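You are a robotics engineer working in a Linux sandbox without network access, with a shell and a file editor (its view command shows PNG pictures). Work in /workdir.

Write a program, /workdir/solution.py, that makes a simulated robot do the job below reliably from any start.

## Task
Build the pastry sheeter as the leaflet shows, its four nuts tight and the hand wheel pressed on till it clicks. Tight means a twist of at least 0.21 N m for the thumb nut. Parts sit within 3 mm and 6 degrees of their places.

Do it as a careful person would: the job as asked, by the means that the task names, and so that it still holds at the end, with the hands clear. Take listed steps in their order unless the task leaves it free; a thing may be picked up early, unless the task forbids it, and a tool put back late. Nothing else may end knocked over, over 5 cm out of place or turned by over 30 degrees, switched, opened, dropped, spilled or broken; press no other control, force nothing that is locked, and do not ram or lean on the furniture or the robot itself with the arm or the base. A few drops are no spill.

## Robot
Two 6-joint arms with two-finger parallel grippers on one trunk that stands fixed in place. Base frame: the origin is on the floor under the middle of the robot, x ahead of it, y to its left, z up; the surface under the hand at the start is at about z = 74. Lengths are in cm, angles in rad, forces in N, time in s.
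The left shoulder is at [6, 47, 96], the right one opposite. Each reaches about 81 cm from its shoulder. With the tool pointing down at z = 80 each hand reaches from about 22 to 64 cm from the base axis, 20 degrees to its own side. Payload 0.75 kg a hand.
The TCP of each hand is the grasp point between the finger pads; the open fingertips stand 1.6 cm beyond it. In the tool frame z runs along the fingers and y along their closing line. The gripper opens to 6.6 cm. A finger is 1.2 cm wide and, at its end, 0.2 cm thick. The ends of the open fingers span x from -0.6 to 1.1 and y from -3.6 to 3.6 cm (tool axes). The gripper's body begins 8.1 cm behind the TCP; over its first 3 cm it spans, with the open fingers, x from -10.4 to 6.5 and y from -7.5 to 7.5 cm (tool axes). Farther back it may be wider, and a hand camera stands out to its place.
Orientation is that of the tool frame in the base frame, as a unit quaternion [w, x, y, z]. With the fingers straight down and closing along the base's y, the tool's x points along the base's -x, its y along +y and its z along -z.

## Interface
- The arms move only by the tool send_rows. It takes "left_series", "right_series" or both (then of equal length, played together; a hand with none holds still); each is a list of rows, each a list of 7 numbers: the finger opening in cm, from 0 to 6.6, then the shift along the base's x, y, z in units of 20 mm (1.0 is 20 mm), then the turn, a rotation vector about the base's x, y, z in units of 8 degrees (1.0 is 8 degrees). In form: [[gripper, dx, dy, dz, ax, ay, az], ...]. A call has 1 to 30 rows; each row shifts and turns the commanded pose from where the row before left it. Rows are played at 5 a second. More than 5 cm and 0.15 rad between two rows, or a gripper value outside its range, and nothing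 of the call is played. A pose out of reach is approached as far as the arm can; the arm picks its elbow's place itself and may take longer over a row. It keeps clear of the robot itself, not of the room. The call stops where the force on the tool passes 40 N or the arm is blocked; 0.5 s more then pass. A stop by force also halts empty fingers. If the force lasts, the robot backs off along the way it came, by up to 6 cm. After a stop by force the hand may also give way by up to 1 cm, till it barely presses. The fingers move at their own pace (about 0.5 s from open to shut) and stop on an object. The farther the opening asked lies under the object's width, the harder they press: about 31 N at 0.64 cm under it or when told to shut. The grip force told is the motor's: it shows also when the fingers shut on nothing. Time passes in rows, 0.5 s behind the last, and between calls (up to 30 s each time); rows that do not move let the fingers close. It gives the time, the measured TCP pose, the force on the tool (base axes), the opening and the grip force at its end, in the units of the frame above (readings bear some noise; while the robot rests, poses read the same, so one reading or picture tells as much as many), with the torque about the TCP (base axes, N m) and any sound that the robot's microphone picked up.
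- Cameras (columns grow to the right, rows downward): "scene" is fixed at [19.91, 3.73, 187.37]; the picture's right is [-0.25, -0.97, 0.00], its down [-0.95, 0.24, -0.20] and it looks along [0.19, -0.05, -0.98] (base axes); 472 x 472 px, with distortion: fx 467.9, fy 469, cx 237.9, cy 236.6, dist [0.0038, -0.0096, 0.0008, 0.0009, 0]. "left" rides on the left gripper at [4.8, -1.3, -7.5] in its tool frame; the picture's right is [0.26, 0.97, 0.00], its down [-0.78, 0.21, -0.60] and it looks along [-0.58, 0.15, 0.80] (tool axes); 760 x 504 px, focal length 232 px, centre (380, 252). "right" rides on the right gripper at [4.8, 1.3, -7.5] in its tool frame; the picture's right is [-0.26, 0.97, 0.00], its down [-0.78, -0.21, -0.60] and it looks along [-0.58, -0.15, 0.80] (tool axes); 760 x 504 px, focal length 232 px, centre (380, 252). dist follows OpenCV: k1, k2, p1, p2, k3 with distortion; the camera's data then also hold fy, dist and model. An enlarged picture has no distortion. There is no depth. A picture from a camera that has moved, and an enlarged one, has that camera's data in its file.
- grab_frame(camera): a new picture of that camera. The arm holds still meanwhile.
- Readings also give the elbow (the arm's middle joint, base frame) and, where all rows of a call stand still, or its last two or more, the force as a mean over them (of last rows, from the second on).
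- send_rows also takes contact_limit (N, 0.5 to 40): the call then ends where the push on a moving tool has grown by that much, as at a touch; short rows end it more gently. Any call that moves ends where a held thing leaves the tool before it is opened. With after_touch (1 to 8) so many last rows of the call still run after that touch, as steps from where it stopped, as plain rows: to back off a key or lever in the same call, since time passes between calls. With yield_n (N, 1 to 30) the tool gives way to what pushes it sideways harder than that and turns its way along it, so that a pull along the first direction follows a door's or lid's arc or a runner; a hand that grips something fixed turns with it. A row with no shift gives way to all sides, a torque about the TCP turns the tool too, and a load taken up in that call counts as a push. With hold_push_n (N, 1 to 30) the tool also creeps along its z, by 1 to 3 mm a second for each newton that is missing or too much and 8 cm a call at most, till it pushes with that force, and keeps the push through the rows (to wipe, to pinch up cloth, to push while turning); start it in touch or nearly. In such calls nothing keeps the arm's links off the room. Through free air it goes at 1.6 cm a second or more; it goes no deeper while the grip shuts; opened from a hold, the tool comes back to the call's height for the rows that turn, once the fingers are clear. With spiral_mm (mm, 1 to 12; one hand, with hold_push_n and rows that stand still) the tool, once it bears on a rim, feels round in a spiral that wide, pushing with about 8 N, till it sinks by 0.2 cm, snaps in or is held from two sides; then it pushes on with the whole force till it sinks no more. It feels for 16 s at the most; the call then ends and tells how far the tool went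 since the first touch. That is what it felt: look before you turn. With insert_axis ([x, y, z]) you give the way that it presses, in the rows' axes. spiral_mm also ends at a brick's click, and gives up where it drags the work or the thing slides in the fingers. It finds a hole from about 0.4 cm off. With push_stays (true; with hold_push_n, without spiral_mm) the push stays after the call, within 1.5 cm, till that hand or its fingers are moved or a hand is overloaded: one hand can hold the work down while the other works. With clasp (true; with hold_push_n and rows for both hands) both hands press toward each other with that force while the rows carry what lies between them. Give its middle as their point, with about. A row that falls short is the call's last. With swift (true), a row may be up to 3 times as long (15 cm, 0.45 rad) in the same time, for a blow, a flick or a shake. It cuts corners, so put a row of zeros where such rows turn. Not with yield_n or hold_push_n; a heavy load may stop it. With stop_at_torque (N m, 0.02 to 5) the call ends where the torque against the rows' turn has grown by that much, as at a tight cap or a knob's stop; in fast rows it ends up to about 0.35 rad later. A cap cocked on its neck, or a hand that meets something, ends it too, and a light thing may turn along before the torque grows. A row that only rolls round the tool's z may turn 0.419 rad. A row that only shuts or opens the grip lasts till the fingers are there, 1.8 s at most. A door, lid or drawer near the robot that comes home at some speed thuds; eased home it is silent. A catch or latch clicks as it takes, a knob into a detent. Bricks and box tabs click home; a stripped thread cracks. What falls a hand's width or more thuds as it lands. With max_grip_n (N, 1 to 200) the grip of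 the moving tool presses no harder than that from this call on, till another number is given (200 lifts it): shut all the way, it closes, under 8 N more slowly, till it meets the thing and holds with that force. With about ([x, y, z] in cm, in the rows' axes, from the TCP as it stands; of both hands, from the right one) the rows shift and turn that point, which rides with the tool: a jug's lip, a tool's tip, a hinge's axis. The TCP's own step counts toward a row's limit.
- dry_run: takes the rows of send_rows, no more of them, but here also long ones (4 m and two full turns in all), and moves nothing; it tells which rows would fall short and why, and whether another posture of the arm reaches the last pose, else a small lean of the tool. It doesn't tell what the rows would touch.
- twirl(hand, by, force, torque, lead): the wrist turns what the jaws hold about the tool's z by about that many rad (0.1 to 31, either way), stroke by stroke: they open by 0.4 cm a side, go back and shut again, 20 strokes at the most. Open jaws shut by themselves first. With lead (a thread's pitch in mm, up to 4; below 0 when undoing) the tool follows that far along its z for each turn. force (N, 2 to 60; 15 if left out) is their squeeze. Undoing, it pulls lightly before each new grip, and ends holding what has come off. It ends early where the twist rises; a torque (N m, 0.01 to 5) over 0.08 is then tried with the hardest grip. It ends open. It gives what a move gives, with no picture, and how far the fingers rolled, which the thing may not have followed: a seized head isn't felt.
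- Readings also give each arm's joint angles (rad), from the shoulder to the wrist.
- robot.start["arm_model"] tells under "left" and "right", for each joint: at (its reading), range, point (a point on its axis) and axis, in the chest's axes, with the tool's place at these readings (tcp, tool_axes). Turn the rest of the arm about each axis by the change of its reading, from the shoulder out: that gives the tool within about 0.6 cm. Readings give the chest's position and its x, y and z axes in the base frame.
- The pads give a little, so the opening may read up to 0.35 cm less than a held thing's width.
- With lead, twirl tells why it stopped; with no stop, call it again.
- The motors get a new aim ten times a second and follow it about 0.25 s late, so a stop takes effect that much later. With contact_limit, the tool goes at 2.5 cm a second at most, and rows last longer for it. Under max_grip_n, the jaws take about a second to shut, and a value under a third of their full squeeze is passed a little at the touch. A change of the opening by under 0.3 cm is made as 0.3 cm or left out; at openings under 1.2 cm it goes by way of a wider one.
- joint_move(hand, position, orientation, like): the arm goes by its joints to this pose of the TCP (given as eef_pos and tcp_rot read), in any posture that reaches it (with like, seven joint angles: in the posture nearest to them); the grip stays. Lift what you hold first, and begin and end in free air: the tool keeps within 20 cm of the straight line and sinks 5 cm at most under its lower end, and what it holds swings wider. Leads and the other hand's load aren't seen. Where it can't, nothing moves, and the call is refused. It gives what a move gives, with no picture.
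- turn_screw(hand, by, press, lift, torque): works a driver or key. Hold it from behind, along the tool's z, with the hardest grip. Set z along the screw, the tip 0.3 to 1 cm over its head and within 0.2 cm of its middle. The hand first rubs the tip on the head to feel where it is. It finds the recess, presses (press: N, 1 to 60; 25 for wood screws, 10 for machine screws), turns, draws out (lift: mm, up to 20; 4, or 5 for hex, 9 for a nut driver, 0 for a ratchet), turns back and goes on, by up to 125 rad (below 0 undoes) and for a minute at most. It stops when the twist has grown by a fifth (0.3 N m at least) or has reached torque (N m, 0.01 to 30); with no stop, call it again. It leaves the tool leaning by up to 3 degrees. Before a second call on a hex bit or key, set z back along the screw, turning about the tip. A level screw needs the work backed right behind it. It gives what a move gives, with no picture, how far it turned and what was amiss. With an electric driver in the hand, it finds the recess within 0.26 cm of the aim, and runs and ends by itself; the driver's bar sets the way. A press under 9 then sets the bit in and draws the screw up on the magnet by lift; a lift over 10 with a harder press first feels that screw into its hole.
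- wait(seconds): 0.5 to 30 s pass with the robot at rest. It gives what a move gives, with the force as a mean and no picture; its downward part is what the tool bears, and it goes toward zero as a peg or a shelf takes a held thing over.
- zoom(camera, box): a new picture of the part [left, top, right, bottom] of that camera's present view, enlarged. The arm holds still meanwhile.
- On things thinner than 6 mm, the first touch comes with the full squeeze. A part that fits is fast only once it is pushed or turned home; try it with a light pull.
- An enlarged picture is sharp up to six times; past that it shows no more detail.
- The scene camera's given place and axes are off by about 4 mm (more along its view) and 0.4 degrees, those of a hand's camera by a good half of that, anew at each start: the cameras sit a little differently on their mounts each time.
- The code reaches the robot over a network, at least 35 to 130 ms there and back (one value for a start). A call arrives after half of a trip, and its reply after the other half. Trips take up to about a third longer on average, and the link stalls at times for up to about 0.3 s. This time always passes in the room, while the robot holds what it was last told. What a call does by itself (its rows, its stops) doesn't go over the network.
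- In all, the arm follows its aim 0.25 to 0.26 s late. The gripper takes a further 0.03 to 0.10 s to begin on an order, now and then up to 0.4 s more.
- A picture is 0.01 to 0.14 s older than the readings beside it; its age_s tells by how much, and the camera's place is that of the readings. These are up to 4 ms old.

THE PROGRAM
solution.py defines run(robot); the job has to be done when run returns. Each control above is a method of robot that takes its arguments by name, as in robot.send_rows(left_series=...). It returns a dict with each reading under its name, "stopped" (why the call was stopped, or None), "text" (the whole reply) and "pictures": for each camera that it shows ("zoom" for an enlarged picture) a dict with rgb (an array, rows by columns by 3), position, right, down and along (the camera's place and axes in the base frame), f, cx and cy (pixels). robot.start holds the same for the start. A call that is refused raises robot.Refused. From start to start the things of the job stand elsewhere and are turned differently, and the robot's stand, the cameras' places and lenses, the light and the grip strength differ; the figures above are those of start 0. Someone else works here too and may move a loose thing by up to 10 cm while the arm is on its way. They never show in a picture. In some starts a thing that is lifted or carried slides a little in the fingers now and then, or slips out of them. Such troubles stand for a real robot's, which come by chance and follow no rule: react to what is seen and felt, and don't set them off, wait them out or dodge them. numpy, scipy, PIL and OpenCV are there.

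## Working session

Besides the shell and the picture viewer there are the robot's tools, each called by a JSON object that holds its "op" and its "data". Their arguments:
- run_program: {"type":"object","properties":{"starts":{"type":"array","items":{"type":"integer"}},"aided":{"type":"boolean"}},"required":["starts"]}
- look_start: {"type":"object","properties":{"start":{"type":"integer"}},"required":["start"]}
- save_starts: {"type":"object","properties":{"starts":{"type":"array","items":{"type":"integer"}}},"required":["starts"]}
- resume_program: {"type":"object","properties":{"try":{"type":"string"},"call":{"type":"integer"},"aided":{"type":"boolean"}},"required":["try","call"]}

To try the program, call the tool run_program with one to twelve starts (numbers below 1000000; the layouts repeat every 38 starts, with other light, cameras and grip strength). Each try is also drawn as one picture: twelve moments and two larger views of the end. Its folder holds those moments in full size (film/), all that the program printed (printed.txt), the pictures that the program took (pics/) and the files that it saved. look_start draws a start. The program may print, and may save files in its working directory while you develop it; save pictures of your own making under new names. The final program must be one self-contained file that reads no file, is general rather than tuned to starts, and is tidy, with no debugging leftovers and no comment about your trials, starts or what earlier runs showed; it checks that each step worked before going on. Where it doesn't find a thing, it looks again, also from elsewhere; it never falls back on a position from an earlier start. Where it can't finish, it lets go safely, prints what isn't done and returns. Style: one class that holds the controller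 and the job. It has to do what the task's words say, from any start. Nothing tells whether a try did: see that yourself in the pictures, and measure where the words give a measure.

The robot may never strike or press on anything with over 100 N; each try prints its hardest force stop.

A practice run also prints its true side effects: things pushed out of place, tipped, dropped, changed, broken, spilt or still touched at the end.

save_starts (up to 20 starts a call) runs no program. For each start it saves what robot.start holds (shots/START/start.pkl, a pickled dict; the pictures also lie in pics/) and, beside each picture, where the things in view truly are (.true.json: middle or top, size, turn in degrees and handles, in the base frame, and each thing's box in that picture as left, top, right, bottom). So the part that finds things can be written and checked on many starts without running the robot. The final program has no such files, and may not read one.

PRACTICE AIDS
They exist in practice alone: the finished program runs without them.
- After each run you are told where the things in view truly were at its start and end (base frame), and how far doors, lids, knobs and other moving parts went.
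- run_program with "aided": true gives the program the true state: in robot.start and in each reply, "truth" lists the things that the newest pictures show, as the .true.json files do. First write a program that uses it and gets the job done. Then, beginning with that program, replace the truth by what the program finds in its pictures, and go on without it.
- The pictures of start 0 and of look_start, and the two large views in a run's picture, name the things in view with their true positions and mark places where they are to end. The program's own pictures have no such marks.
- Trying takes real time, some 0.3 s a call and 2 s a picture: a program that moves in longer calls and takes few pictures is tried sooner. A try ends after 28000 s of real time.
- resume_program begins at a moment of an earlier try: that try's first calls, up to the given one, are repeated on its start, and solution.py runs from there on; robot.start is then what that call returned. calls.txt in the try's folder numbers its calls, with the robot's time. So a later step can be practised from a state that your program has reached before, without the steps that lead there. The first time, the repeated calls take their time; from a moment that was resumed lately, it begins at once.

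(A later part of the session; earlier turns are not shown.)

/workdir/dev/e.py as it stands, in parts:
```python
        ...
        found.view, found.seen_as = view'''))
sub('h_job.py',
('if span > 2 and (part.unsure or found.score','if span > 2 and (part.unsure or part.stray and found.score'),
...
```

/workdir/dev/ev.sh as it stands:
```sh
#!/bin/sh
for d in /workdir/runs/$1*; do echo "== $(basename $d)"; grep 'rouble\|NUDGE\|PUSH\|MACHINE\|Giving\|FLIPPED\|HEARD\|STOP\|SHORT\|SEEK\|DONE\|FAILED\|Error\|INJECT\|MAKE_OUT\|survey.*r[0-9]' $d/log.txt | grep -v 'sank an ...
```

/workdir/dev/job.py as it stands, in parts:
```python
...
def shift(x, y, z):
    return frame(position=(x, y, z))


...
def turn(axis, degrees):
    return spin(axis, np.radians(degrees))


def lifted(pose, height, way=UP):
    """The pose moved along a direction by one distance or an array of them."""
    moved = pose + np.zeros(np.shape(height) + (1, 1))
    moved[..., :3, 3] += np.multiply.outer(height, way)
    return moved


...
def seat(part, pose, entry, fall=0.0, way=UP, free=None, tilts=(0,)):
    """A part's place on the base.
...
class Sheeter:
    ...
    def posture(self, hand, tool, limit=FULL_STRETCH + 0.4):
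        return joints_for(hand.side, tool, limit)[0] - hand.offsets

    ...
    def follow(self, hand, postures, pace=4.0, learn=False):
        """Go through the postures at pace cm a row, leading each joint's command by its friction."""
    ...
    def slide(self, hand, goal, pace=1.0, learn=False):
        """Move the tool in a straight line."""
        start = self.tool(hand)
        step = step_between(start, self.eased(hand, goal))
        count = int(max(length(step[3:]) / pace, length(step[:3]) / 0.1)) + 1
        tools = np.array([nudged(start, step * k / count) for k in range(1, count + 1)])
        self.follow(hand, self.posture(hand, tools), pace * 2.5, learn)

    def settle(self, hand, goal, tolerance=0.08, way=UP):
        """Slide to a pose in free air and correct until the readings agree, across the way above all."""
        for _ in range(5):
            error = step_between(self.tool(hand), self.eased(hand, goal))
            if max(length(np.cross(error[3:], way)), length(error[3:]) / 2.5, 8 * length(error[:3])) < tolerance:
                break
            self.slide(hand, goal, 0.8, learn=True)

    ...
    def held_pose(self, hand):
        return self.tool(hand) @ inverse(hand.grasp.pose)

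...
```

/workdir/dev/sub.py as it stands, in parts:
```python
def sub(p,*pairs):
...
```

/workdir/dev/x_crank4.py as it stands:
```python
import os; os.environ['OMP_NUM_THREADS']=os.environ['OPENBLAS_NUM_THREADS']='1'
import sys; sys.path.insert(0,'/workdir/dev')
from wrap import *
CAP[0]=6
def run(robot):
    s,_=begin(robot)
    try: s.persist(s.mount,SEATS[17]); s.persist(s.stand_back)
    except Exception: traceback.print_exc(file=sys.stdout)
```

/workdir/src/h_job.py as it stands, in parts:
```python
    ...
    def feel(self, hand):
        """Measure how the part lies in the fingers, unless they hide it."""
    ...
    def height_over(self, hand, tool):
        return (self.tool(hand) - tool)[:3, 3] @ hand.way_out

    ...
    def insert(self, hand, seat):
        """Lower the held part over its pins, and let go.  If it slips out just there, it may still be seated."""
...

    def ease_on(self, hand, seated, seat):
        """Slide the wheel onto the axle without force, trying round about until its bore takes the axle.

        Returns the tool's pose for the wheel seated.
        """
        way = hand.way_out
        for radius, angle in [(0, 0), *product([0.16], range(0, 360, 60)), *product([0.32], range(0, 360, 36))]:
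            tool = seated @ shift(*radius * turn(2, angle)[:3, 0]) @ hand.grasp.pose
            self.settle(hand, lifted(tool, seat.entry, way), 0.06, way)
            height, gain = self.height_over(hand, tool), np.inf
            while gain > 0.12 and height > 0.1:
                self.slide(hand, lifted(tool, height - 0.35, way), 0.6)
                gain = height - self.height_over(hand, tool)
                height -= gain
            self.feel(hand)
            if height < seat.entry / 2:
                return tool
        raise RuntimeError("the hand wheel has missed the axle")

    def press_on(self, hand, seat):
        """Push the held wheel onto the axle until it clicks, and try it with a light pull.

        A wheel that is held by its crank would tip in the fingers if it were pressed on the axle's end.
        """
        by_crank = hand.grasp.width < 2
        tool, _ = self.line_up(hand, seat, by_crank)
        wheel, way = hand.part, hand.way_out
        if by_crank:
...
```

View /workdir/pics/m.png

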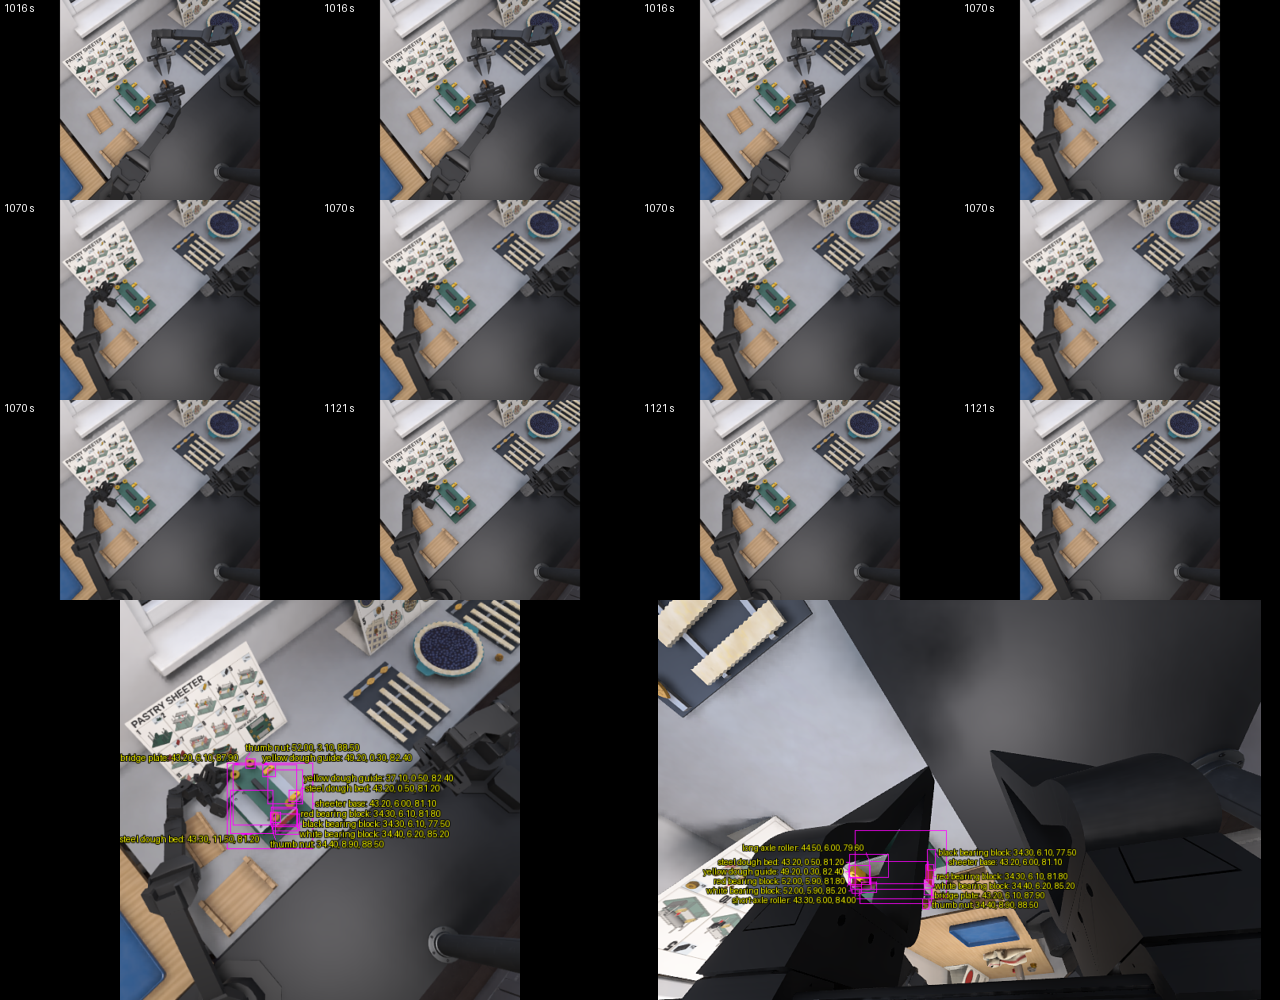

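```bash
cd /workdir && grep -v -E '^ +(File|~|\^|self|try|ret|sav|sup|if)' runs/056_start29/log.txt | cut -c1-100 | awk '!/slide/ || NR>58' | head -60; uptime; ps aux --sort=-%cpu | head -4 | cut -c1-150
```

```text
693 m0 plan hand wheel 0s cost 4.8 left +2.9/+73 
    702 sight_base ? sc 0.59 n 250 mm[-0.5 -1.4 -0.4] deg[ 0. -0. -0.]
    703 feel hand whee sc 0.69 n 55 mm[-0.5 -0.1  0.9] deg[-0.4  1.5  0.2]
    706 settle 2 mm[ 0.5 -0.5  0.3] deg[ 0.1  0.  -0. ]
    710 settle 4 mm[-0.  -0.5 -0.2] deg[ 0.2 -0.1  0.2]
    714 feel hand whee sc 0.69 n 53 mm[ 0.1 -0.  -0.1] deg[ 0.2 -0.6  0. ]
    716 settle 2 mm[-0.7 -0.   0.1] deg[-0.2 -0.   0. ]
    720 feel hand whee sc 0.70 n 54 mm[-0.4 -0.2  1.2] deg[-0.8  1.8  0.2]
    721 settle 1 mm[0.5 0.4 0.5] deg[ 0.1 -0.1 -0.1]
    725 feel hand whee sc 0.71 n 52 mm[ 0.2 -0.4  0.4] deg[-0.1  0.2  0.1]
    726 settle 1 mm[0.5 0.4 0.2] deg[-0.1 -0.   0.2]
    730 feel hand whee sc 0.71 n 54 mm[-0.9 -1.   1. ] deg[-1.1  1.6  0.2]
    732 settle 2 mm[ 0.3 -0.2 -0.1] deg[ 0.2  0.3 -0. ]
    736 feel hand whee sc 0.69 n 50 mm[-1.3 -1.4  2.4] deg[-2.2  3.4  0.1]
    739 settle 3 mm[ 1.  -0.2 -0.1] deg[-0.   0.1 -0.1]
    743 feel hand whee sc 0.69 n 50 mm[-0.2 -0.5  0.7] deg[-0.6  0.9  0.2]
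    744 settle 1 mm[-0.2  0.   0.2] deg[ 0.2 -0.2  0.2]
    747 feel hand whee sc 0.72 n 49 mm[-0.5 -0.6  0.8] deg[-0.5  1.   0.2]
    748 settle 1 mm[-0.3 -0.   0.4] deg[-0.1  0.   0. ]
    752 feel hand whee sc 0.71 n 48 mm[-0.9 -0.9  0.6] deg[-0.6  1.1  0.2]
    753 settle 1 mm[0.6 0.6 0.2] deg[ 0.1  0.1 -0.2]
    757 feel hand whee sc 0.70 n 50 mm[ 0.1 -0.4  0.4] deg[-0.5  0.3  0.1]
    758 settle 1 mm[-0.1 -0.1  0.1] deg[-0.2  0.1 -0.2]
    762 feel hand whee sc 0.70 n 47 mm[-0.  -0.6  0.5] deg[-0.5  0.8  0. ]
    763 settle 1 mm[ 0.1 -0.2  0.1] deg[ 0.  -0.2  0.1]
    767 feel hand whee sc 0.66 n 50 mm[-0.2 -0.4  0.6] deg[-0.5  0.5  0.2]
    768 settle 1 mm[-0.2 -0.6 -0.2] deg[ 0.3 -0.1  0.1]
    769 slide [ 0.7 -0.1  0.8] F[ 28. -10. -10.] d57.0
    770 slide [0.9 0.4 0.4] F[ 27. -10. -10.] d56.7
    771 slide [0.8 0.6 0.5] F[ 28. -11. -10.] d56.5
    772 slide [0.7 0.7 0.4] F[27. -9. -9.] d56.2
    773 slide [1.3 0.6 0.3] F[ 27.  -9. -10.] d56.0
    774 slide [0.7 0.6 0.3] F[ 26.  -8. -11.] d55.8
    775 slide [0.1 0.6 0.4] F[ 26.  -9. -10.] d55.5
    776 feel hand whee sc 0.69 n 47 mm[ 0.5 -0.3  0. ] deg[-0.2 -0.2 -0. ]
    777 slide [0.5 0.9 0.4] F[ 26.  -8. -10.] d55.2
   HEARD 778 heard: snap
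    778 SEEK thrust 20 [-2.3  0.7 -1.4] [-0.3  0.8  0.1]
    779 slide [-1.7 -1.1  0.2] F[-24.   9.   6.] d55.4
    780 feel hand whee sc 0.67 n 47 mm[-0.2 -0.7  1.5] deg[-1.2  1.8  0. ]
FAILED time cap
Traceback (most recent call last):
KeyError: 'cap'
 04:51:51 up 21:48,  0 users,  load average: 0.00, 0.02, 0.05
USER       PID %CPU %MEM    VSZ   RSS TTY      STAT START   TIME COMMAND
root         1  0.3  0.3  68188 15200 ?        S<Ll Jan03   3:58 /process_api --firecracker-init --addr 0.0.0.0:2024 --max-ws-buffer-size 32768 --bloc
root      5642  0.2  0.0      0     0 ?        I    Jan03   1:20 [kdamond.0]
```

```bash
cd /workdir && python3 - <<'EOF'
import sys; sys.path.insert(0,'dev')
from sub import sub
sub('h_job.py',
(("    def ease_on(self","    def press_on(self"),'''    def ease_on(self, hand, seated, seat):
        """Slide the wheel onto the axle without force, circling where it bears; returns the tool's pose when on."""
        way, spokes = hand.way_out, (seated @ turn(2, np.arange(0, 360, 30)))[:, :3, 0]

        def height():
            return (self.held_pose(hand) - seated)[:3, 3] @ way

        for aside in (np.zeros(3), *0.22 * spokes[::2], *0.38 * spokes[1::2]):
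            tool, before = shift(*aside) @ seated @ hand.grasp.pose, np.inf
            self.settle(hand, lifted(tool, seat.entry, way), 0.06, way)
            while 0.1 < height() < before - 0.12:
                before, goal = height(), lifted(tool, self.height_over(hand, tool) - 0.3, way)
                self.slide(hand, goal, 0.6)
                if height() > before - 0.12:
                    circle = np.array([lifted(goal, 0.13, spoke) for spoke in spokes] + [goal])
                    self.follow(hand, self.posture(hand, circle))
                    self.feel(hand)
            if height() < seat.entry / 2:
                return tool
        raise RuntimeError("the hand wheel has missed the axle")

'''))
EOF
./mk.sh; sed -i 's/CAP\[0\]=6/CAP[0]=9/' dev/x_crank4.py; cp dev/x_crank4.py solution.py
```

```text
(no output)
```

{"op": "resume_program", "data": {"try": "052_start29", "call": 693}}

```text
start 29: the program ran to its end; ended at 1119 s after 66 calls; force stops 0; side effects: none; picture: runs/057_start29/film.png
truly, at the start (base frame, cm): sheeter base middle [43.2, 6.0, 81.1], turned -1.0 degrees; black bearing block middle [30.6, -7.4, 76.1], turned 109.0 degrees; black bearing block middle [27.1, -15.5, 76.1], turned -110.0 degrees; red bearing block middle [29.3, -22.8, 76.2], turned -102.0 degrees; red bearing block middle [26.5, -31.2, 76.2], turned -78.0 degrees; white bearing block middle [51.9, -31.6, 75.2], turned -31.0 degrees; white bearing block middle [25.6, -38.5, 75.2], turned -90.0 degrees; long-axle roller middle [24.8, 29.6, 77.0], turned -177.0 degrees; short-axle roller middle [32.3, 31.4, 77.0], turned -177.0 degrees; steel dough bed middle [45.8, 29.6, 75.4], turned -96.0 degrees; yellow dough guide middle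 [56.8, -11.8, 74.9], turned 78.0 degrees; steel dough bed middle [54.8, 28.7, 75.4], turned -96.0 degrees; yellow dough guide middle [59.7, -30.7, 74.9], turned 112.0 degrees; bridge plate middle [39.9, -23.5, 75.5], turned -92.0 degrees; thumb nut middle [28.5, 11.9, 74.7], turned -11.0 degrees; thumb nut middle [26.9, -1.5, 74.7], turned 45.0 degrees
truly, at the end (base frame, cm): sheeter base middle [43.2, 6.0, 81.1], turned -1.0 degrees; black bearing block middle [52.0, 5.8, 77.5], turned -1.0 degrees; black bearing block middle [34.3, 6.1, 77.5], turned 179.0 degrees; red bearing block middle [52.0, 5.8, 81.8], turned -1.0 degrees; red bearing block middle [34.3, 6.1, 81.8], turned 179.0 degrees; white bearing block middle [52.0, 5.8, 85.2], turned -180.0 degrees; white bearing block middle [34.4, 6.2, 85.2], turned 179.0 degrees; long-axle roller middle [44.6, 5.9, 79.6], turned -91.0 degrees; short-axle roller middle [43.3, 6.0, 84.0], turned -91.0 degrees; steel dough bed middle [43.3, 11.5, 81.2], turned -1.0 degrees; yellow dough guide middle [49.2, 0.3, 82.4], turned 179.0 degrees; steel dough bed middle [43.2, 0.5, 81.2], turned -1.0 degrees; yellow dough guide middle [37.1, 0.5, 82.4], turned 180.0 degrees; bridge plate middle [43.2, 6.0, 87.9], turned -1.0 degrees; thumb nut middle [52.0, 3.1, 88.5], turned 27.0 degrees; thumb nut middle [34.4, 8.9, 88.5], turned 158.0 degrees
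```

```bash
cd /workdir; d=$(ls -d runs/* | tail -1); echo $d; cut -c1-100 $d/log.txt | head -70
```

```text
runs/057_start29
693 m0 plan hand wheel 0s cost 4.8 left +2.9/+73 
    702 sight_base ? sc 0.62 n 252 mm[-0.6 -1.6 -0.4] deg[0. 0. 0.]
    703 feel hand whee sc 0.70 n 54 mm[-0.4 -0.2  0.9] deg[-0.4  1.6  0.2]
    704 slide [ 0.3 -0.2  2.4] F[ 20.  -9. -11.] d54.7
    705 settle 1 mm[-0.1  0.6 -0.3] deg[-0.2  0.1  0.3]
    708 settle 3 mm[-0.3  0.3  0.2] deg[-0.1  0.1  0.1]
    709 slide [ 0.8  0.5 -0.2] F[ 23.  -9. -11.] d53.6
    710 slide [0.5 0.9 0.3] F[ 24. -10. -11.] d53.4
    711 slide [2.  1.7 0.7] F[ 24.  -9. -10.] d53.2
    713 feel hand whee sc 0.72 n 54 mm[-1.8 -1.2  2.1] deg[-1.5  3.4  0.1]
    715 settle 2 mm[-0.6 -0.4  0.2] deg[ 0.2 -0.1 -0.1]
    716 slide [0.6 0.8 0.1] F[ 23.  -8. -10.] d54.5
    717 slide [2.5 1.9 0.4] F[ 25.  -9. -11.] d54.3
    719 feel hand whee sc 0.70 n 55 mm[ 0.1 -0.3  0.7] deg[-0.5  0.7  0.2]
    720 settle 1 mm[-0.4 -0.1 -0.2] deg[ 0.1 -0.   0. ]
    721 slide [ 0.9 -0.5  0.5] F[ 23.  -8. -11.] d54.8
    722 slide [1.8 0.2 0.6] F[ 26.  -9. -11.] d54.6
    724 feel hand whee sc 0.69 n 55 mm[-0.2 -0.3  0.1] deg[-0.3  0.1  0.1]
    725 slide [2.4 1.8 1.2] F[ 28. -10. -11.] d54.5
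    727 feel hand whee sc 0.70 n 55 mm[-0.8 -0.6  1.3] deg[-1.1  2.3  0. ]
    730 settle 3 mm[ 0.2 -0.1  0.1] deg[ 0.  -0.1 -0.1]
    731 slide [ 0.4 -0.4  0.9] F[ 25. -10. -10.] d55.7
    732 slide [1.8 0.5 0.9] F[ 28. -10. -11.] d55.4
    734 feel hand whee sc 0.69 n 55 mm[ 0.1 -0.3  0.6] deg[-0.4  0.6  0. ]
    737 settle 3 mm[-0.1 -0.6 -0.2] deg[ 0.2 -0.1  0. ]
    738 slide [ 0.6 -0.2  1.4] F[ 25.  -9. -11.] d55.8
    739 slide [1.5 0.2 1.2] F[ 25.  -9. -10.] d55.6
    740 slide [1.  1.1 0.8] F[ 25.  -9. -10.] d55.5
    741 slide [1.6 0.5 0.7] F[ 26.  -9. -10.] d55.3
    742 slide [1.  0.6 0.8] F[ 24.  -9. -10.] d55.2
    743 slide [1.2 0.7 0.9] F[ 25.  -8. -11.] d55.0
    744 slide [2.  0.7 1.1] F[ 25.  -8. -10.] d54.8
    746 feel hand whee sc 0.68 n 56 mm[ 0.  -0.2 -0.6] deg[ 0.1 -0.9  0.3]
    747 slide [0.8 0.1 0.6] F[ 23.  -9. -10.] d54.7
    748 slide [1.4 0.6 0.8] F[ 24.  -8. -10.] d54.5
    749 slide [1.4 0.6 1.1] F[ 22.  -9. -11.] d54.3
    750 slide [1.7 0.6 0.7] F[ 24.  -8. -11.] d54.0
   HEARD 751 heard: snap
    751 SEEK thrust 20 [-2.5 -0.1 -0.8] [-0.3  0.7 -0.1]
    752 slide [-1.3 -0.6 -0.2] F[-25.  10.   6.] d54.3
    753 feel hand whee sc 0.69 n 52 mm[-0.7 -0.8  1. ] deg[-0.6  1.4 -0.1]
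```

```bash
cd /workdir && python3 - <<'EOF'
import sys; sys.path.insert(0,'dev')
from sub import sub
sub('h_job.py',
("turn(2, np.arange(0, 360, 30)))[:, :3, 0]","turn(2, np.arange(-180, 180, 30)))[:, :3, 0]"),
("*0.22 * spokes[::2], *0.38 * spokes[1::2]","*0.22 * spokes[[0, 2, -2, 4, -4, 6]], *0.38 * spokes[1::2]"))
EOF
./mk.sh; rm dev/resume.txt; cp dev/main_flow.py solution.py; awk 'length>120' dev/job.py | wc -l
```

```text
0
```

{"op": "run_program", "data": {"starts": [47,61,60,70]}}

```text
start 47: the program ran to its end; ended at 3097 s after 2232 calls; force stops 10, the hardest at 40 N; side effects: none; picture: runs/058_start47/film.png
truly, at the start (base frame, cm): sheeter base middle [51.5, -15.0, 81.1], turned -3.0 degrees; black bearing block middle [31.7, -27.0, 76.1], turned -110.0 degrees; black bearing block middle [33.2, -36.9, 76.1], turned -113.0 degrees; red bearing block middle [65.3, -37.5, 76.2], turned -170.0 degrees; red bearing block middle [30.9, -14.4, 76.2], turned 78.0 degrees; white bearing block middle [33.4, -48.2, 75.2], turned -85.0 degrees; white bearing block middle [33.2, -53.5, 75.2], turned -80.0 degrees; long-axle roller middle [30.4, 16.2, 77.0], turned 180.0 degrees; short-axle roller middle [38.1, 17.7, 77.0], turned 180.0 degrees; steel dough bed middle [49.6, 11.1, 75.4], turned -53.0 degrees; yellow dough guide middle [61.0, -28.1, 74.9], turned -112.0 degrees; steel dough bed middle [56.8, 16.5, 75.4], turned -53.0 degrees; yellow dough guide middle [59.7, -38.6, 74.9], turned 174.0 degrees; bridge plate middle [44.1, -39.2, 75.5], turned -88.0 degrees; thumb nut middle [38.1, 1.1, 74.7], turned 142.0 degrees; thumb nut middle [36.7, -7.9, 74.7], turned 84.0 degrees
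truly, at the end (base frame, cm): sheeter base middle [51.5, -15.0, 81.1], turned -3.0 degrees; black bearing block middle [60.2, -15.5, 77.5], turned 177.0 degrees; black bearing block middle [42.7, -14.6, 77.5], turned 177.0 degrees; red bearing block middle [42.7, -14.6, 81.8], turned 178.0 degrees; red bearing block middle [60.4, -15.5, 81.8], turned -3.0 degrees; white bearing block middle [60.3, -15.4, 85.2], turned 177.0 degrees; white bearing block middle [42.7, -14.6, 85.2], turned 177.0 degrees; long-axle roller middle [53.1, -15.1, 79.6], turned -93.0 degrees; short-axle roller middle [51.5, -15.0, 84.0], turned 87.0 degrees; steel dough bed middle [51.8, -9.6, 81.2], turned -3.0 degrees; yellow dough guide middle [45.2, -20.2, 82.4], turned 177.0 degrees; steel dough bed middle [51.2, -20.4, 81.2], turned 177.0 degrees; yellow dough guide middle [57.2, -20.8, 82.4], turned 177.0 degrees; bridge plate middle [51.6, -15.0, 87.9], turned -3.0 degrees; thumb nut middle [37.2, 3.0, 74.7], turned 164.0 degrees; thumb nut middle [36.7, -8.0, 74.7], turned 85.0 degrees

start 61: the program ran to its end; ended at 5076 s after 2447 calls; force stops 3, the hardest at 55 N; side effects: none; picture: runs/058_start61/film.png
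truly, at the start (base frame, cm): sheeter base middle [46.7, 12.6, 81.1], turned -7.0 degrees; black bearing block middle [26.0, -2.8, 76.1], turned 85.0 degrees; black bearing block middle [26.7, 2.6, 76.1], turned -93.0 degrees; red bearing block middle [27.0, -13.2, 76.2], turned -96.0 degrees; red bearing block middle [28.5, -17.5, 76.2], turned -90.0 degrees; white bearing block middle [29.3, -22.9, 75.2], turned -96.0 degrees; white bearing block middle [30.7, -28.8, 75.2], turned -93.0 degrees; long-axle roller middle [26.0, 37.2, 77.0], turned -171.0 degrees; short-axle roller middle [33.3, 39.8, 77.0], turned -171.0 degrees; steel dough bed middle [44.5, 43.3, 75.4], turned -84.0 degrees; yellow dough guide middle [44.3, -4.0, 74.9], turned 90.0 degrees; steel dough bed middle [53.4, 44.2, 75.4], turned -84.0 degrees; yellow dough guide middle [59.2, -28.6, 74.9], turned 86.0 degrees; bridge plate middle [43.0, -18.6, 75.5], turned -103.0 degrees; thumb nut middle [24.6, 8.0, 74.7], turned -114.0 degrees; thumb nut middle [31.0, 14.2, 74.7], turned 153.0 degrees
truly, at the end (base frame, cm): sheeter base middle [46.8, 12.6, 81.1], turned -7.0 degrees; black bearing block middle [38.1, 13.7, 77.5], turned 173.0 degrees; black bearing block middle [55.5, 11.6, 77.5], turned -7.0 degrees; red bearing block middle [55.5, 11.6, 81.8], turned 173.0 degrees; red bearing block middle [38.0, 13.7, 81.8], turned 173.0 degrees; white bearing block middle [55.6, 11.6, 85.2], turned 174.0 degrees; white bearing block middle [38.1, 13.7, 85.2], turned 173.0 degrees; long-axle roller middle [48.3, 12.5, 79.6], turned -97.0 degrees; short-axle roller middle [46.8, 12.7, 83.9], turned -97.0 degrees; steel dough bed middle [47.4, 18.2, 81.2], turned -7.0 degrees; yellow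 dough guide middle [40.2, 7.9, 82.4], turned 173.0 degrees; steel dough bed middle [46.0, 7.2, 81.2], turned -7.0 degrees; yellow dough guide middle [52.0, 6.5, 82.4], turned -7.0 degrees; bridge plate middle [46.8, 12.6, 87.9], turned -7.0 degrees; thumb nut middle [38.4, 16.5, 87.7], turned 174.0 degrees; thumb nut middle [37.7, 10.9, 87.7], turned -24.0 degrees

start 60: the program ran to its end; ended at 1835 s after 978 calls; force stops 18, the hardest at 40 N; side effects: none; picture: runs/058_start60/film.png
truly, at the start (base frame, cm): sheeter base middle [50.1, 1.2, 81.1], turned -93.0 degrees; black bearing block middle [43.3, -14.9, 76.1], turned -86.0 degrees; black bearing block middle [33.7, -19.0, 76.1], turned 94.0 degrees; red bearing block middle [63.3, -15.7, 76.2], turned 141.0 degrees; red bearing block middle [50.2, -43.5, 76.2], turned -86.0 degrees; white bearing block middle [34.5, -33.6, 75.2], turned -79.0 degrees; white bearing block middle [30.8, -39.9, 75.2], turned -61.0 degrees; long-axle roller middle [30.9, 26.6, 77.0], turned 169.0 degrees; short-axle roller middle [38.6, 26.6, 77.0], turned 169.0 degrees; steel dough bed middle [49.5, 29.0, 75.4], turned -101.0 degrees; yellow dough guide middle [72.1, -26.3, 74.9], turned -121.0 degrees; steel dough bed middle [58.3, 27.2, 75.4], turned -101.0 degrees; yellow dough guide middle [56.9, -16.3, 74.9], turned -7.0 degrees; bridge plate middle [45.5, -30.0, 75.5], turned -90.0 degrees; thumb nut middle [35.3, 9.9, 74.7], turned -99.0 degrees; thumb nut middle [30.5, 1.8, 74.7], turned 69.0 degrees
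truly, at the end (base frame, cm): sheeter base middle [50.1, 1.2, 81.1], turned -93.0 degrees; black bearing block middle [50.6, 10.0, 77.5], turned -93.0 degrees; black bearing block middle [49.7, -7.6, 77.5], turned -94.0 degrees; red bearing block middle [34.5, -3.8, 76.2], turned -120.0 degrees; red bearing block middle [49.7, -7.7, 81.8], turned 86.0 degrees; white bearing block middle [34.5, -33.6, 75.2], turned -79.0 degrees; white bearing block middle [30.8, -39.9, 75.2], turned -61.0 degrees; long-axle roller middle [50.4, -0.5, 79.8], turned 4.0 degrees; short-axle roller middle [38.6, 26.7, 77.0], turned 169.0 degrees; steel dough bed middle [55.6, 0.8, 81.2], turned 86.0 degrees; yellow dough guide middle [44.3, -4.6, 82.4], turned -94.0 degrees; steel dough bed middle [44.6, 1.4, 81.2], turned -93.0 degrees; yellow dough guide middle [44.9, 7.5, 82.4], turned 87.0 degrees; bridge plate middle [45.5, -30.0, 75.5], turned -90.0 degrees; thumb nut middle [35.3, 9.9, 74.7], turned -99.0 degrees; thumb nut middle [30.5, 1.8, 74.7], turned 69.0 degrees

start 70: the program ran to its end; ended at 1519 s after 831 calls; force stops 19, the hardest at 40 N; side effects: none; picture: runs/058_start70/film.png
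truly, at the start (base frame, cm): sheeter base middle [52.1, 0.5, 81.1], turned 79.0 degrees; black bearing block middle [32.5, -7.6, 76.1], turned -93.0 degrees; black bearing block middle [32.4, -18.6, 76.1], turned 83.0 degrees; red bearing block middle [31.6, -28.2, 76.2], turned -82.0 degrees; red bearing block middle [32.7, -32.7, 76.2], turned -85.0 degrees; white bearing block middle [31.4, -37.0, 75.2], turned -85.0 degrees; white bearing block middle [35.7, -43.4, 75.2], turned 98.0 degrees; long-axle roller middle [30.8, 24.5, 77.0], turned 171.0 degrees; short-axle roller middle [38.6, 24.7, 77.0], turned 171.0 degrees; steel dough bed middle [49.4, 26.9, 75.4], turned -89.0 degrees; yellow dough guide middle [55.8, -39.3, 74.9], turned 167.0 degrees; steel dough bed middle [58.4, 27.1, 75.4], turned -89.0 degrees; yellow dough guide middle [55.0, -28.8, 74.9], turned 110.0 degrees; bridge plate middle [44.3, -29.4, 75.5], turned -90.0 degrees; thumb nut middle [36.1, 9.2, 74.7], turned -130.0 degrees; thumb nut middle [37.0, 1.0, 74.7], turned 39.0 degrees
truly, at the end (base frame, cm): sheeter base middle [52.1, 0.5, 81.1], turned 80.0 degrees; black bearing block middle [53.7, 9.3, 77.5], turned -100.0 degrees; black bearing block middle [50.5, -8.1, 77.5], turned -102.0 degrees; red bearing block middle [32.7, -3.4, 76.2], turned -30.0 degrees; red bearing block middle [32.7, -32.7, 76.2], turned -85.0 degrees; white bearing block middle [31.4, -37.0, 75.2], turned -85.0 degrees; white bearing block middle [35.7, -43.4, 75.2], turned 98.0 degrees; long-axle roller middle [52.9, 1.8, 80.0], turned 176.0 degrees; short-axle roller middle [38.6, 24.7, 77.0], turned 171.0 degrees; steel dough bed middle [46.6, 1.5, 81.2], turned -100.0 degrees; yellow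 dough guide middle [58.6, 5.4, 82.4], turned -100.0 degrees; steel dough bed middle [57.5, -0.5, 81.2], turned -101.0 degrees; yellow dough guide middle [56.4, -6.4, 82.4], turned 79.0 degrees; bridge plate middle [44.3, -29.4, 75.5], turned -90.0 degrees; thumb nut middle [36.1, 9.2, 74.7], turned -130.0 degrees; thumb nut middle [37.0, 1.0, 74.7], turned 39.0 degrees
```

```bash
cd /workdir; dev/ev.sh 058 120 25; grep -h 'is built' runs/058*/log.txt
```

```text
== 058_start47
STOP 89 row 12 (right hand): the held thing left the tool
103 m3 survey dobe(40,0)r0
106 MAKE_OUT dough bed r3 sc 0.77= n 202 at [39.9 0.3 74.6] up 16/90 1s
STOP 261 row 3 (right hand): the force on the tool passed its limit at 40 N (the readings are from
STOP 265 row 4 (right hand): the force on the tool passed its limit at 40 N (the readings are from
279 m7 MACHINE sc 0.72 mm[ 0.7 0.4 -1.5] deg[-0.3 -0.2 0.5]
282 m7 MACHINE sc 0.48 mm[ 0.1 0.6 -0.1] deg[ 0.1 0. -0.1]
457 MAKE_OUT red block r3 sc 0.77= n 216 at [ 29.9 -14.9 73.9] up 0/90 1s
476 SEEK [ -2.2 -1.3 -64.7] [ 1.4 -1.2 0.1]
STOP 556 row 2 (right hand): the force on the tool passed its limit at 40 N (the readings are from
556 SEEK [ -2.1 -2. -42.1] [ 1.8 -1.1 -1.3]
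STOP 914 row 5 (right hand): the force on the tool passed its limit at 40 N (the readings are from
928 m46 MACHINE sc 0.67 mm[ 0.3 0.3 -0.5] deg[-0.3 -0.2 0.5]
931 m46 MACHINE sc 0.00 mm[0. 0. 0.] deg[0. 0. 0.]
STOP 976 row 3 (right hand): the force on the tool passed its limit at 40 N (the readings are from
990 m49 MACHINE sc 0.67 mm[ 0.3 0.2 -0.4] deg[-0.3 -0.2 0.5]
993 m49 MACHINE sc 0.00 mm[0. 0. 0.] deg[0. 0. 0.]
STOP 1172 row 2 (right hand): the force on the tool passed its limit at 40 N (the readings are from
1186 m62 MACHINE sc 0.67 mm[ 0.4 0.3 -0.5] deg[-0.3 -0.2 0.5]
1189 m62 MACHINE sc 0.00 mm[0. 0. 0.] deg[0. 0. 0.]
STOP 1615 row 7 (right hand): the force on the tool passed its limit at 40 N (the readings are from
1629 m93 MACHINE sc 0.66 mm[ 0.3 0.1 -0.2] deg[-0.4 -0.2 0.4]
1632 m93 MACHINE sc 0.00 mm[0. 0. 0.] deg[0. 0. 0.]
STOP 1655 row 5 (right hand): the force on the tool passed its limit at 40 N (the readings are from
1669 m94 MACHINE sc 0.66 mm[ 0.3 0.1 -0.1] deg[-0.4 -0.2 0.4]
== 058_start60
136 SEEK [-3.1 -1.4 -5.5] [1.3 0.1 0.3]
179 MAKE_OUT dough gui r3 sc 0.84= n 133 at [36.2 5.9 74. ] up 3/92 1s
STOP 371 row 4 (left hand): the held thing left the tool
385 m11 survey loro(31,28)?3r0
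387 MAKE_OUT long-axle r9 sc 0.76= n 238 at [31.3 28.3 77.1] up 1/91 8s
390 MAKE_OUT long-axle r3 sc 0.50= n 141 at [31.3 28.4 77. ] up 1/89 2s
STOP 407 row 3 (left hand): the force on the tool passed its limit at 40 N (the readings are from 
STOP 411 row 9 (left hand): the force on the tool passed its limit at 40 N (the readings are from 
STOP 415 row 6 (left hand): the force on the tool passed its limit at 40 N (the readings are from 
STOP 416 row 8 (left hand): the force on the tool passed its limit at 40 N (the readings are from 
STOP 417 row 6 (left hand): the force on the tool passed its limit at 40 N (the readings are from 
431 m13 MACHINE sc 0.58 mm[-0.2 -0.4 -3.1] deg[0.1 0.1 0.1]
433 m13 MACHINE sc 0.51 mm[-0.3 -0.1 -0.5] deg[ 0.1 -0.1 -0.1]
444 m13 survey loro(32,39)?6r0
446 MAKE_OUT long-axle r9 sc 0.32 n 208 at [32.2 40.1 74.4] up 0/90 8s
448 MAKE_OUT long-axle r9 sc 0.60 n 212 at [50.1 1.3 79.5] up 1/91 9s
537 SEEK [ -0.3 1.4 -62. ] [-0.9 -0.4 -0.8]
539 SEEK [ 0.2 2. -2.3] [-1.3 -1.6 0.1]
541 SEEK [0.2 0.9 0.3] [-0.2 0.3 -1.1]
Trouble: the red block does not go on
STOP 569 row 2 (left hand): the force on the tool passed its limit at 40 N (the readings are from 
569 SEEK [-0. -0.4 -0.3] [-0.3 -0.6 0.2]
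571 SEEK [ 0.7 1.2 -0.7] [-2.3 -0.9 -1.3]
STOP 572 row 3 (left hand): the force on the tool passed its limit at 40 N (the readings are from 
587 m23 MACHINE sc 0.58 mm[-0.3 -0.9 -3.4] deg[-0.3 0.1 0.1]
== 058_start61
266 SEEK [ -1.1 1.4 -55.1] [-0.3 -0.3 0.2]
Trouble: the black block has missed its pins
Trouble: the black block is not to be seen in the other hand
321 MAKE_OUT black blo r3 sc 0.55 n 150 at [27.4 3.8 75.1] up 45/99 2s
      2  FLIPPED black block
338 MAKE_OUT black blo r3 sc 0.34 n 155 at [26.1 3.2 76.1] up 94/83 2s
      2  FLIPPED black block
352 MAKE_OUT black blo r3 sc 0.33 n 153 at [19.8 4.9 77.1] up 166/84 2s
357 MAKE_OUT black blo r3 sc 0.35 n 208 at [22.4 0.4 77.8] up 90/179 2s
FLIPPED black block
361 MAKE_OUT black blo r3 sc 0.33 n 196 at [21.9 -0.8 77.7] up 90/177 2s
FLIPPED black block
365 MAKE_OUT black blo r3 sc 0.37 n 185 at [21.8 1.4 77.3] up 90/178 2s
      3  FLIPPED black block
Trouble: the black block does not get to its place
393 MAKE_OUT black blo r3 sc 0.23 n 132 at [26.3 13.1 78.9] up 146/110 2s
Trouble: the fingers do not get round the black block
423 MAKE_OUT black blo r3 sc 0.30 n 130 at [26.4 15.9 79.3] up 138/110 2s
Trouble: the black block is not where it was
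436 m15 survey blbl(31,2)r0
439 MAKE_OUT black blo r3 sc 0.64= n 221 at [30.7 2.5 73.8] up 1/91 2s
STOP 572 row 2 (right hand): the force on the tool passed its limit at 40 N (the readings are from
572 SEEK [ 0.6 1.4 -18. ] [ 0.9 -0.3 0. ]
1553 MAKE_OUT hand whee r3 sc 0.63 n 139 at [26.6 0.3 76.7] up 140/66 3s
1562 m85 NUDGE hand wheel [26.61 0.26] [-2. -3.46]
== 058_start70
STOP 303 row 2 (left hand): the force on the tool passed its limit at 40 N (the readings are from 
STOP 307 row 4 (left hand): the force on the tool passed its limit at 40 N (the readings are from 
STOP 308 row 14 (left hand): the force on the tool passed its limit at 40 N (the readings are from
STOP 309 row 5 (left hand): the force on the tool passed its limit at 40 N (the readings are from 
323 m9 MACHINE sc 0.63 mm[ 0.2 -0.2 2.9] deg[-0.5 -0.2 -0. ]
326 m10 MACHINE sc 0.60 mm[0. 0.5 0. ] deg[ 0.2 -0.2 0.1]
338 m10 survey loro(32,-40)?7r0
340 MAKE_OUT long-axle r9 sc 0.34= n 187 at [ 32.3 -40.1 75.9] up 2/92 8s
344 MAKE_OUT long-axle r9 sc 0.55 n 208 at [52.1 0.4 79.5] up 1/89 9s
STOP 379 row 5 (left hand): the held thing left the tool
393 m12 survey rebl(28,-8)r0
396 MAKE_OUT red block r3 sc 0.87= n 206 at [28.3 -7.5 73.8] up 0/90 2s
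416 SEEK [ -1.8 2. -46. ] [-0.2 -0.9 0.3]
418 SEEK [-0.4 0.8 -0.2] [-1. 0.2 0.6]
STOP 420 row 2 (left hand): the force on the tool passed its limit at 40 N (the readings are from 
420 SEEK [-1.9 1.5 -1.3] [-1.6 -4.4 -0.4]
Trouble: the red block does not go on
STOP 452 row 2 (left hand): the force on the tool passed its limit at 40 N (the readings are from 
452 SEEK [-1.2 1.9 -1.2] [-1.6 -1.4 -2.7]
454 SEEK [-0.1 0.5 -3.1] [ 0.6 -0.6 1.7]
STOP 455 row 3 (left hand): the force on the tool passed its limit at 40 N (the readings are from 
470 m18 MACHINE sc 0.59 mm[-0. 0. 3.7] deg[-0.5 -0.1 -0.1]
473 m18 MACHINE sc 0.59 mm[-0.1 -0.3 -0.2] deg[ 0. -0.1 0.2]
STOP 498 row 2 (left hand): the force on the tool passed its limit at 40 N (the readings are from 
498 SEEK [-1. 1.8 -0.7] [-1.7 -1.2 -2.1]
```

```bash
cd /workdir && for k in 47 61 60 70; do grep -E 'built|Giving|DONE|FAILED' runs/058_start$k/log.txt | cut -c1-120 | uniq; done; echo == 70; awk '$1>=286 && $1<=346 && $1+0>0 {f=1} f{print} $1==346{exit}' runs/058_start70/log.txt | cut -c1-130 | head -40; echo == 60; awk '$1>=397 && $1+0>0 {f=1} f{print} $1==448{exit}' runs/058_start60/log.txt | cut -c1-130 | head -40
```

```text
FAILED time cap
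Giving up: 'cap'.  Not done: thumb nut, thumb nut, thumb nut, thumb nut, hand wheel
FAILED time cap
    if time.time()-T0>60*CAP[0]: print('FAILED time cap'); raise KeyError('cap')
    try: s.build(); save(s,'end'); s.log('DONE cpu %.0f'%time.process_time())
    if time.time()-T0>60*CAP[0]: print('FAILED time cap'); raise KeyError('cap')
2232 m130 FAILED cpu 186
FAILED time cap
Giving up: 'cap'.  Not done: hand wheel
FAILED time cap
    if time.time()-T0>60*CAP[0]: print('FAILED time cap'); raise KeyError('cap')
    try: s.build(); save(s,'end'); s.log('DONE cpu %.0f'%time.process_time())
    if time.time()-T0>60*CAP[0]: print('FAILED time cap'); raise KeyError('cap')
2447 m130 FAILED cpu 1394
Giving up: the red block does not go on.  Not done: red block, short-axle roller, white block, white block, bridge plate
978 m63 DONE cpu 179
Giving up: the red block does not go on.  Not done: red block, red block, short-axle roller, white block, white block, b
831 m47 DONE cpu 152
== 70
    286 settle 1 mm[ 0.1 -0.4  0.4] deg[0.1 0.  0.1]
    287 slide [0.6 0.3 0.2] F[ 3. -3.  6.] d36.3
    289 settle 2 mm[-0.2 -0.2  0.9] deg[ 0.1 -0.1 -0.2]
    290 shut 3.94
    291 slide [ 0.4 -0.7 -0.4] F[ -2.   1. -15.] d36.5
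    292 feel long-axle sc 0.78 n 136 mm[ 0.2 -0.2 -0.6] deg[ 0.  -0.2 -0.3]
292 m9 plan long-axle roller 2s cost 15.5 left +1.5/-10 
    296 sight_base ? sc 0.67 n 91 mm[-0.1 -0.4 -0.3] deg[ 0.  0. -0.]
    297 feel long-axle sc 0.72 n 135 mm[-0.4  0.2  0.3] deg[-0.   0.3 -0. ]
    298 slide [-0.6  0.4  3.4] F[-18.  20.  -5.] d57.5
   STOP 303 send_rows stopped in row 2 (left hand): the force on the tool passed its limit at 40 N (the readings are from 
Trouble: stopped in row 2 (left hand): the force on the tool passed its limit at 40 N (the readings are from after the stop); the 
303 m9 RECOVER [3.94, 2.63]
    304 slide [  1.5  -1.8 -11.5] F[ 17. -18. -19.] d58.6
    305 feel long-axle sc 0.70 n 135 mm[-0.6  0.  -0.2] deg[ 0. -0. -0.]
305 m9 plan long-axle roller 2s cost 15.8 left +1.6/-10 
   STOP 307 send_rows stopped in row 4 (left hand): the force on the tool passed its limit at 40 N (the readings are from 
Trouble: stopped in row 4 (left hand): the force on the tool passed its limit at 40 N (the readings are from after the stop); the 
307 m9 RECOVER [3.94, 2.63]
   STOP 308 send_rows stopped in row 14 (left hand): the force on the tool passed its limit at 40 N (the readings are from
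Trouble: stopped in row 14 (left hand): the force on the tool passed its limit at 40 N (the readings are from after the stop); the
308 m9 RECOVER [3.94, 2.63]
   STOP 309 send_rows stopped in row 5 (left hand): the force on the tool passed its limit at 40 N (the readings are from 
Trouble: stopped in row 5 (left hand): the force on the tool passed its limit at 40 N (the readings are from after the stop); the 
309 m9 RECOVER [3.94, 2.63]
    311 slide [-4.1  4.4 10.5] F[ 4. -4. -7.] d60.6
323 m9 MACHINE sc 0.63 mm[ 0.2 -0.2  2.9] deg[-0.5 -0.2 -0. ]
    326 sight_base ? sc 0.60 n 339 mm[-0.   0.4 -0. ] deg[ 0.2 -0.1  0.1]
326 m10 MACHINE sc 0.60 mm[0.  0.5 0. ] deg[ 0.2 -0.2  0.1]
338 m10 survey loro(32,-40)?7r0
    340 search long-axle sc 0.34 n 187 mm[-1.5  2.6 -1.3] deg[ 0.   2.4 -4.4]
    340 MAKE_OUT long-axle r9 sc 0.34= n 187 at [ 32.3 -40.1  75.9] up 2/92 8s
    344 MAKE_OUT long-axle r9 sc 0.55 n 208 at [52.1  0.4 79.5] up 1/89 9s
344 m11 plan red block 1s cost 7.5 right +0.0/-0 via [28. -8. 74.] table
    349 sight red block sc 0.76 n 202 mm[-1.1  1.6 -0.5] deg[ 1.  -0.  -0.3]
    350 slide [ 0.2 -1.   0.2] F[1. 2. 8.] d31.7
    351 sight red block sc 0.69 n 212 mm[-0.1  0.6 -0.2] deg[0.8 0.2 0. ]
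    352 settle 1 mm[ 0.  -0.3  0. ] deg[ 0.2 -0.1 -0.2]
    353 slide [-0.9 -0.5 -0.4] F[3. 0. 7.] d31.4
    354 settle 1 mm[ 0.4 -0.2 -0. ] deg[0.2 0.1 0.3]
== 60
    397 slide [ 1.   1.5 -2.9] F[  2.  -1. -17.] d29.8
    398 feel long-axle sc 0.59 n 111 mm[ 0.4 -0.6  0.1] deg[-0.   0.2 -0.1]
398 m12 plan long-axle roller 2s cost 12.3 left -1.5/+10 
    402 sight_base ? sc 0.52 n 85 mm[-0.   0.1 -0.3] deg[ 0. -0. -0.]
    403 feel long-axle sc 0.48 n 112 mm[-1.8 -0.5  5.3] deg[ 0.  -4.2 -0.3]
    404 slide [-0.2  1.3 -3.7] F[-19.  20.  -4.] d56.4
    405 sight_base ? sc 0.54 n 94 mm[2.2 0.1 0. ] deg[-0. -0. -0.]
    406 feel long-axle sc 0.61 n 112 mm[ 2.2  0.5 -4.9] deg[-0.   4.4  0.2]
   STOP 407 send_rows stopped in row 3 (left hand): the force on the tool passed its limit at 40 N (the readings are from 
Trouble: stopped in row 3 (left hand): the force on the tool passed its limit at 40 N (the readings are from after the stop); the 
407 m12 RECOVER [3.93, 2.61]
    408 slide [  2.4  -1.8 -13.2] F[ 18. -18. -20.] d56.5
    409 feel long-axle sc 0.64 n 110 mm[ 0.3 -0.2  2.7] deg[ 0.  -1.6 -0.2]
409 m12 plan long-axle roller 2s cost 13.9 left -1.6/+9 
   STOP 411 send_rows stopped in row 9 (left hand): the force on the tool passed its limit at 40 N (the readings are from 
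Trouble: stopped in row 9 (left hand): the force on the tool passed its limit at 40 N (the readings are from after the stop); the 
411 m12 RECOVER [3.93, 2.61]
    412 slide [ 1.5 -2.8 12.2] F[-22.  24. -12.] d59.6
    413 feel long-axle sc 0.59 n 111 mm[-0.6  0.3 -2.1] deg[-0.   2.   0.1]
413 m12 plan long-axle roller 2s cost 12.3 left -1.6/+11 
   STOP 415 send_rows stopped in row 6 (left hand): the force on the tool passed its limit at 40 N (the readings are from 
Trouble: stopped in row 6 (left hand): the force on the tool passed its limit at 40 N (the readings are from after the stop); the 
415 m13 RECOVER [3.93, 2.61]
   STOP 416 send_rows stopped in row 8 (left hand): the force on the tool passed its limit at 40 N (the readings are from 
Trouble: stopped in row 8 (left hand): the force on the tool passed its limit at 40 N (the readings are from after the stop); the 
416 m13 RECOVER [3.93, 2.61]
   STOP 417 send_rows stopped in row 6 (left hand): the force on the tool passed its limit at 40 N (the readings are from 
Trouble: stopped in row 6 (left hand): the force on the tool passed its limit at 40 N (the readings are from after the stop); the 
417 m13 RECOVER [3.93, 2.61]
   HEARD 418 heard: thud
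    419 slide [-8.2  9.3  8.3] F[ 14. -15.   0.] d61.1
431 m13 MACHINE sc 0.58 mm[-0.2 -0.4 -3.1] deg[0.1 0.1 0.1]
    433 sight_base ? sc 0.51 n 364 mm[-0.3 -0.1 -0.5] deg[ 0.1 -0.1 -0.1]
433 m13 MACHINE sc 0.51 mm[-0.3 -0.1 -0.5] deg[ 0.1 -0.1 -0.1]
444 m13 survey loro(32,39)?6r0
    446 search long-axle sc 0.30 n 188 mm[ -3.8 -13.   -9.3] deg[ 0.  -0.2  0.6]
    446 MAKE_OUT long-axle r9 sc 0.32 n 208 at [32.2 40.1 74.4] up 0/90 8s
    448 MAKE_OUT long-axle r9 sc 0.60 n 212 at [50.1  1.3 79.5] up 1/91 9s
```

```bash
cd /workdir && awk '/def loose/,0' src/f_looking.py | sed -n '7,400p' | awk '/def map_table/,/def is_on/{next} {print}' | head -5; grep -n '    def ' src/f_looking.py | awk '{print $1 $3}' | cut -d'(' -f1 | tr '\n' ' '; awk '/def is_on/,/def open_seats/' src/f_looking.py | head -40; grep -n 'is_on' src/*.py
```

```text
4:zoom 12:scene_view 32:hand_view 50:aimed_at 64:close_view 67:spot 93:distrust 99:open_seats 102:fit_on 108:is_on 117:make_out 140:note 147:overview 161:find_base 169:find_machine 178:shift_machine 185:survey 199:search 224:hands_near 227:look_from_above 235:loose 238:forget 241:map_table 251:map_scenery 263:lookouts 278:sight_base 288:adjust 294:unpack 297:misfit 309:calibrate 329:base_evidence     def is_on(self, seat, pose, play=0.3, height=0.25):
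        """Whether a part in a pose lies on its seat: both its ends within the play, and level."""
        local, reach = inverse(self.base @ seat.pose) @ pose, seat.kind.shape.corners[:16, 0].max()
        aside = length(local[:2, 3]) + reach * abs(local[1, 0]) * (seat.kind is not NUT) / 2
        rolls = seat.kind is LONG_ROLLER or seat.kind is SHORT_ROLLER
        level = abs(local[2, 0]) < 0.04 if rolls else local[2, 2] > np.cos(np.radians(5))
        right_way_round = seat.kind is not LONG_ROLLER or local[0, 0] > 0
        return aside < play and -0.3 < local[2, 3] < height and level and right_way_round

    def make_out(self, view, part, centre, radius, without=(), rivals=()):
        """Fit a part that has come to rest near a point, in any stance and on anything; rivals are fits to beat."""
        world, lost = self.world(without=without), part.name in self.lost
        heights, image = height_map(world), from_above(view, TABLE)
        bare = image[image.any(-1) & (heights == TABLE) & ~self.scenery]
        poses = resting_poses(part, centre, radius, heights)
        poses += [pose for _, pose in self.stands if on_stand(part, pose) and length(pose[:3, 3] - centre) < radius + 4
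                  and all(apart(pose, other.pose)[0] > 3 for other in self.parts)]
        fits = fits_near(unexplained(view, world), part.shape, poses, 0.85, ANYHOW, tries=24, pitch=0.4)
        for found in fits:
            shown = in_sight(view, carry(inverse(view.pose) @ found.pose, filled(part.shape)))
            perched = carry(found.pose, part.shape.corners)[:, 2].min() > TABLE + 1.5
            found.score *= np.interp(shown.mean(), (0.3, 0.7), (0.5, 1))
            found.score -= perched * (0.04 if lost else 0.2)
        fits += [*rivals, *(self.fit_on(view, seat) for seat in self.open_seats(part))]
        for found in fits:
            found.score *= credit(part.shape, found.seen)
            if len(bare):
                tone = np.percentile(bare, 70, 0) * (1.3 if part.colour == "black" else 1)
                found.score *= np.sqrt(colour_match(view, part, found.pose, tone, ["steel", "wood", "green"]))
            found.score -= self.distrust(part, found.pose)
        return best_fit(fits)

    def note(self, part, pose, score, stray):
        """Add a part to the known ones.  A stray one may lie in any way, and is to be looked at closely."""
        self.parts.append(Record(kind=part, pose=pose, seat=None, fast=False, relays=0, stray=stray, unsure=stray,
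                                 doubt=20 * max(0.0, (0.6 if stray else 0.5) - score)))
        if score > 0.35 and on_stand(part, pose) and all(apart(pose, other)[0] > 3 for _, other in self.stands):
            self.stands.append((part.stand, pose))

    def overview(self):
src/f_looking.py:105:        found.score += 0.08 * self.is_on(seat, found.pose) * (found.score > seat.kind.sure)
src/f_looking.py:108:    def is_on(self, seat, pose, play=0.3, height=0.25):
src/g_choosing.py:42:        on_pins = any(self.is_on(seat, part.pose, 0.8, seat.entry) for seat in self.open_seats(part.kind))
src/h_job.py:302:            if self.is_on(seat, part.pose):
src/h_job.py:318:        if found.score < part.kind.sure - 0.18 * (part.kind is BLACK and self.is_on(seat, found.pose)):
src/h_job.py:320:        if not self.is_on(seat, found.pose, 0.4):
```

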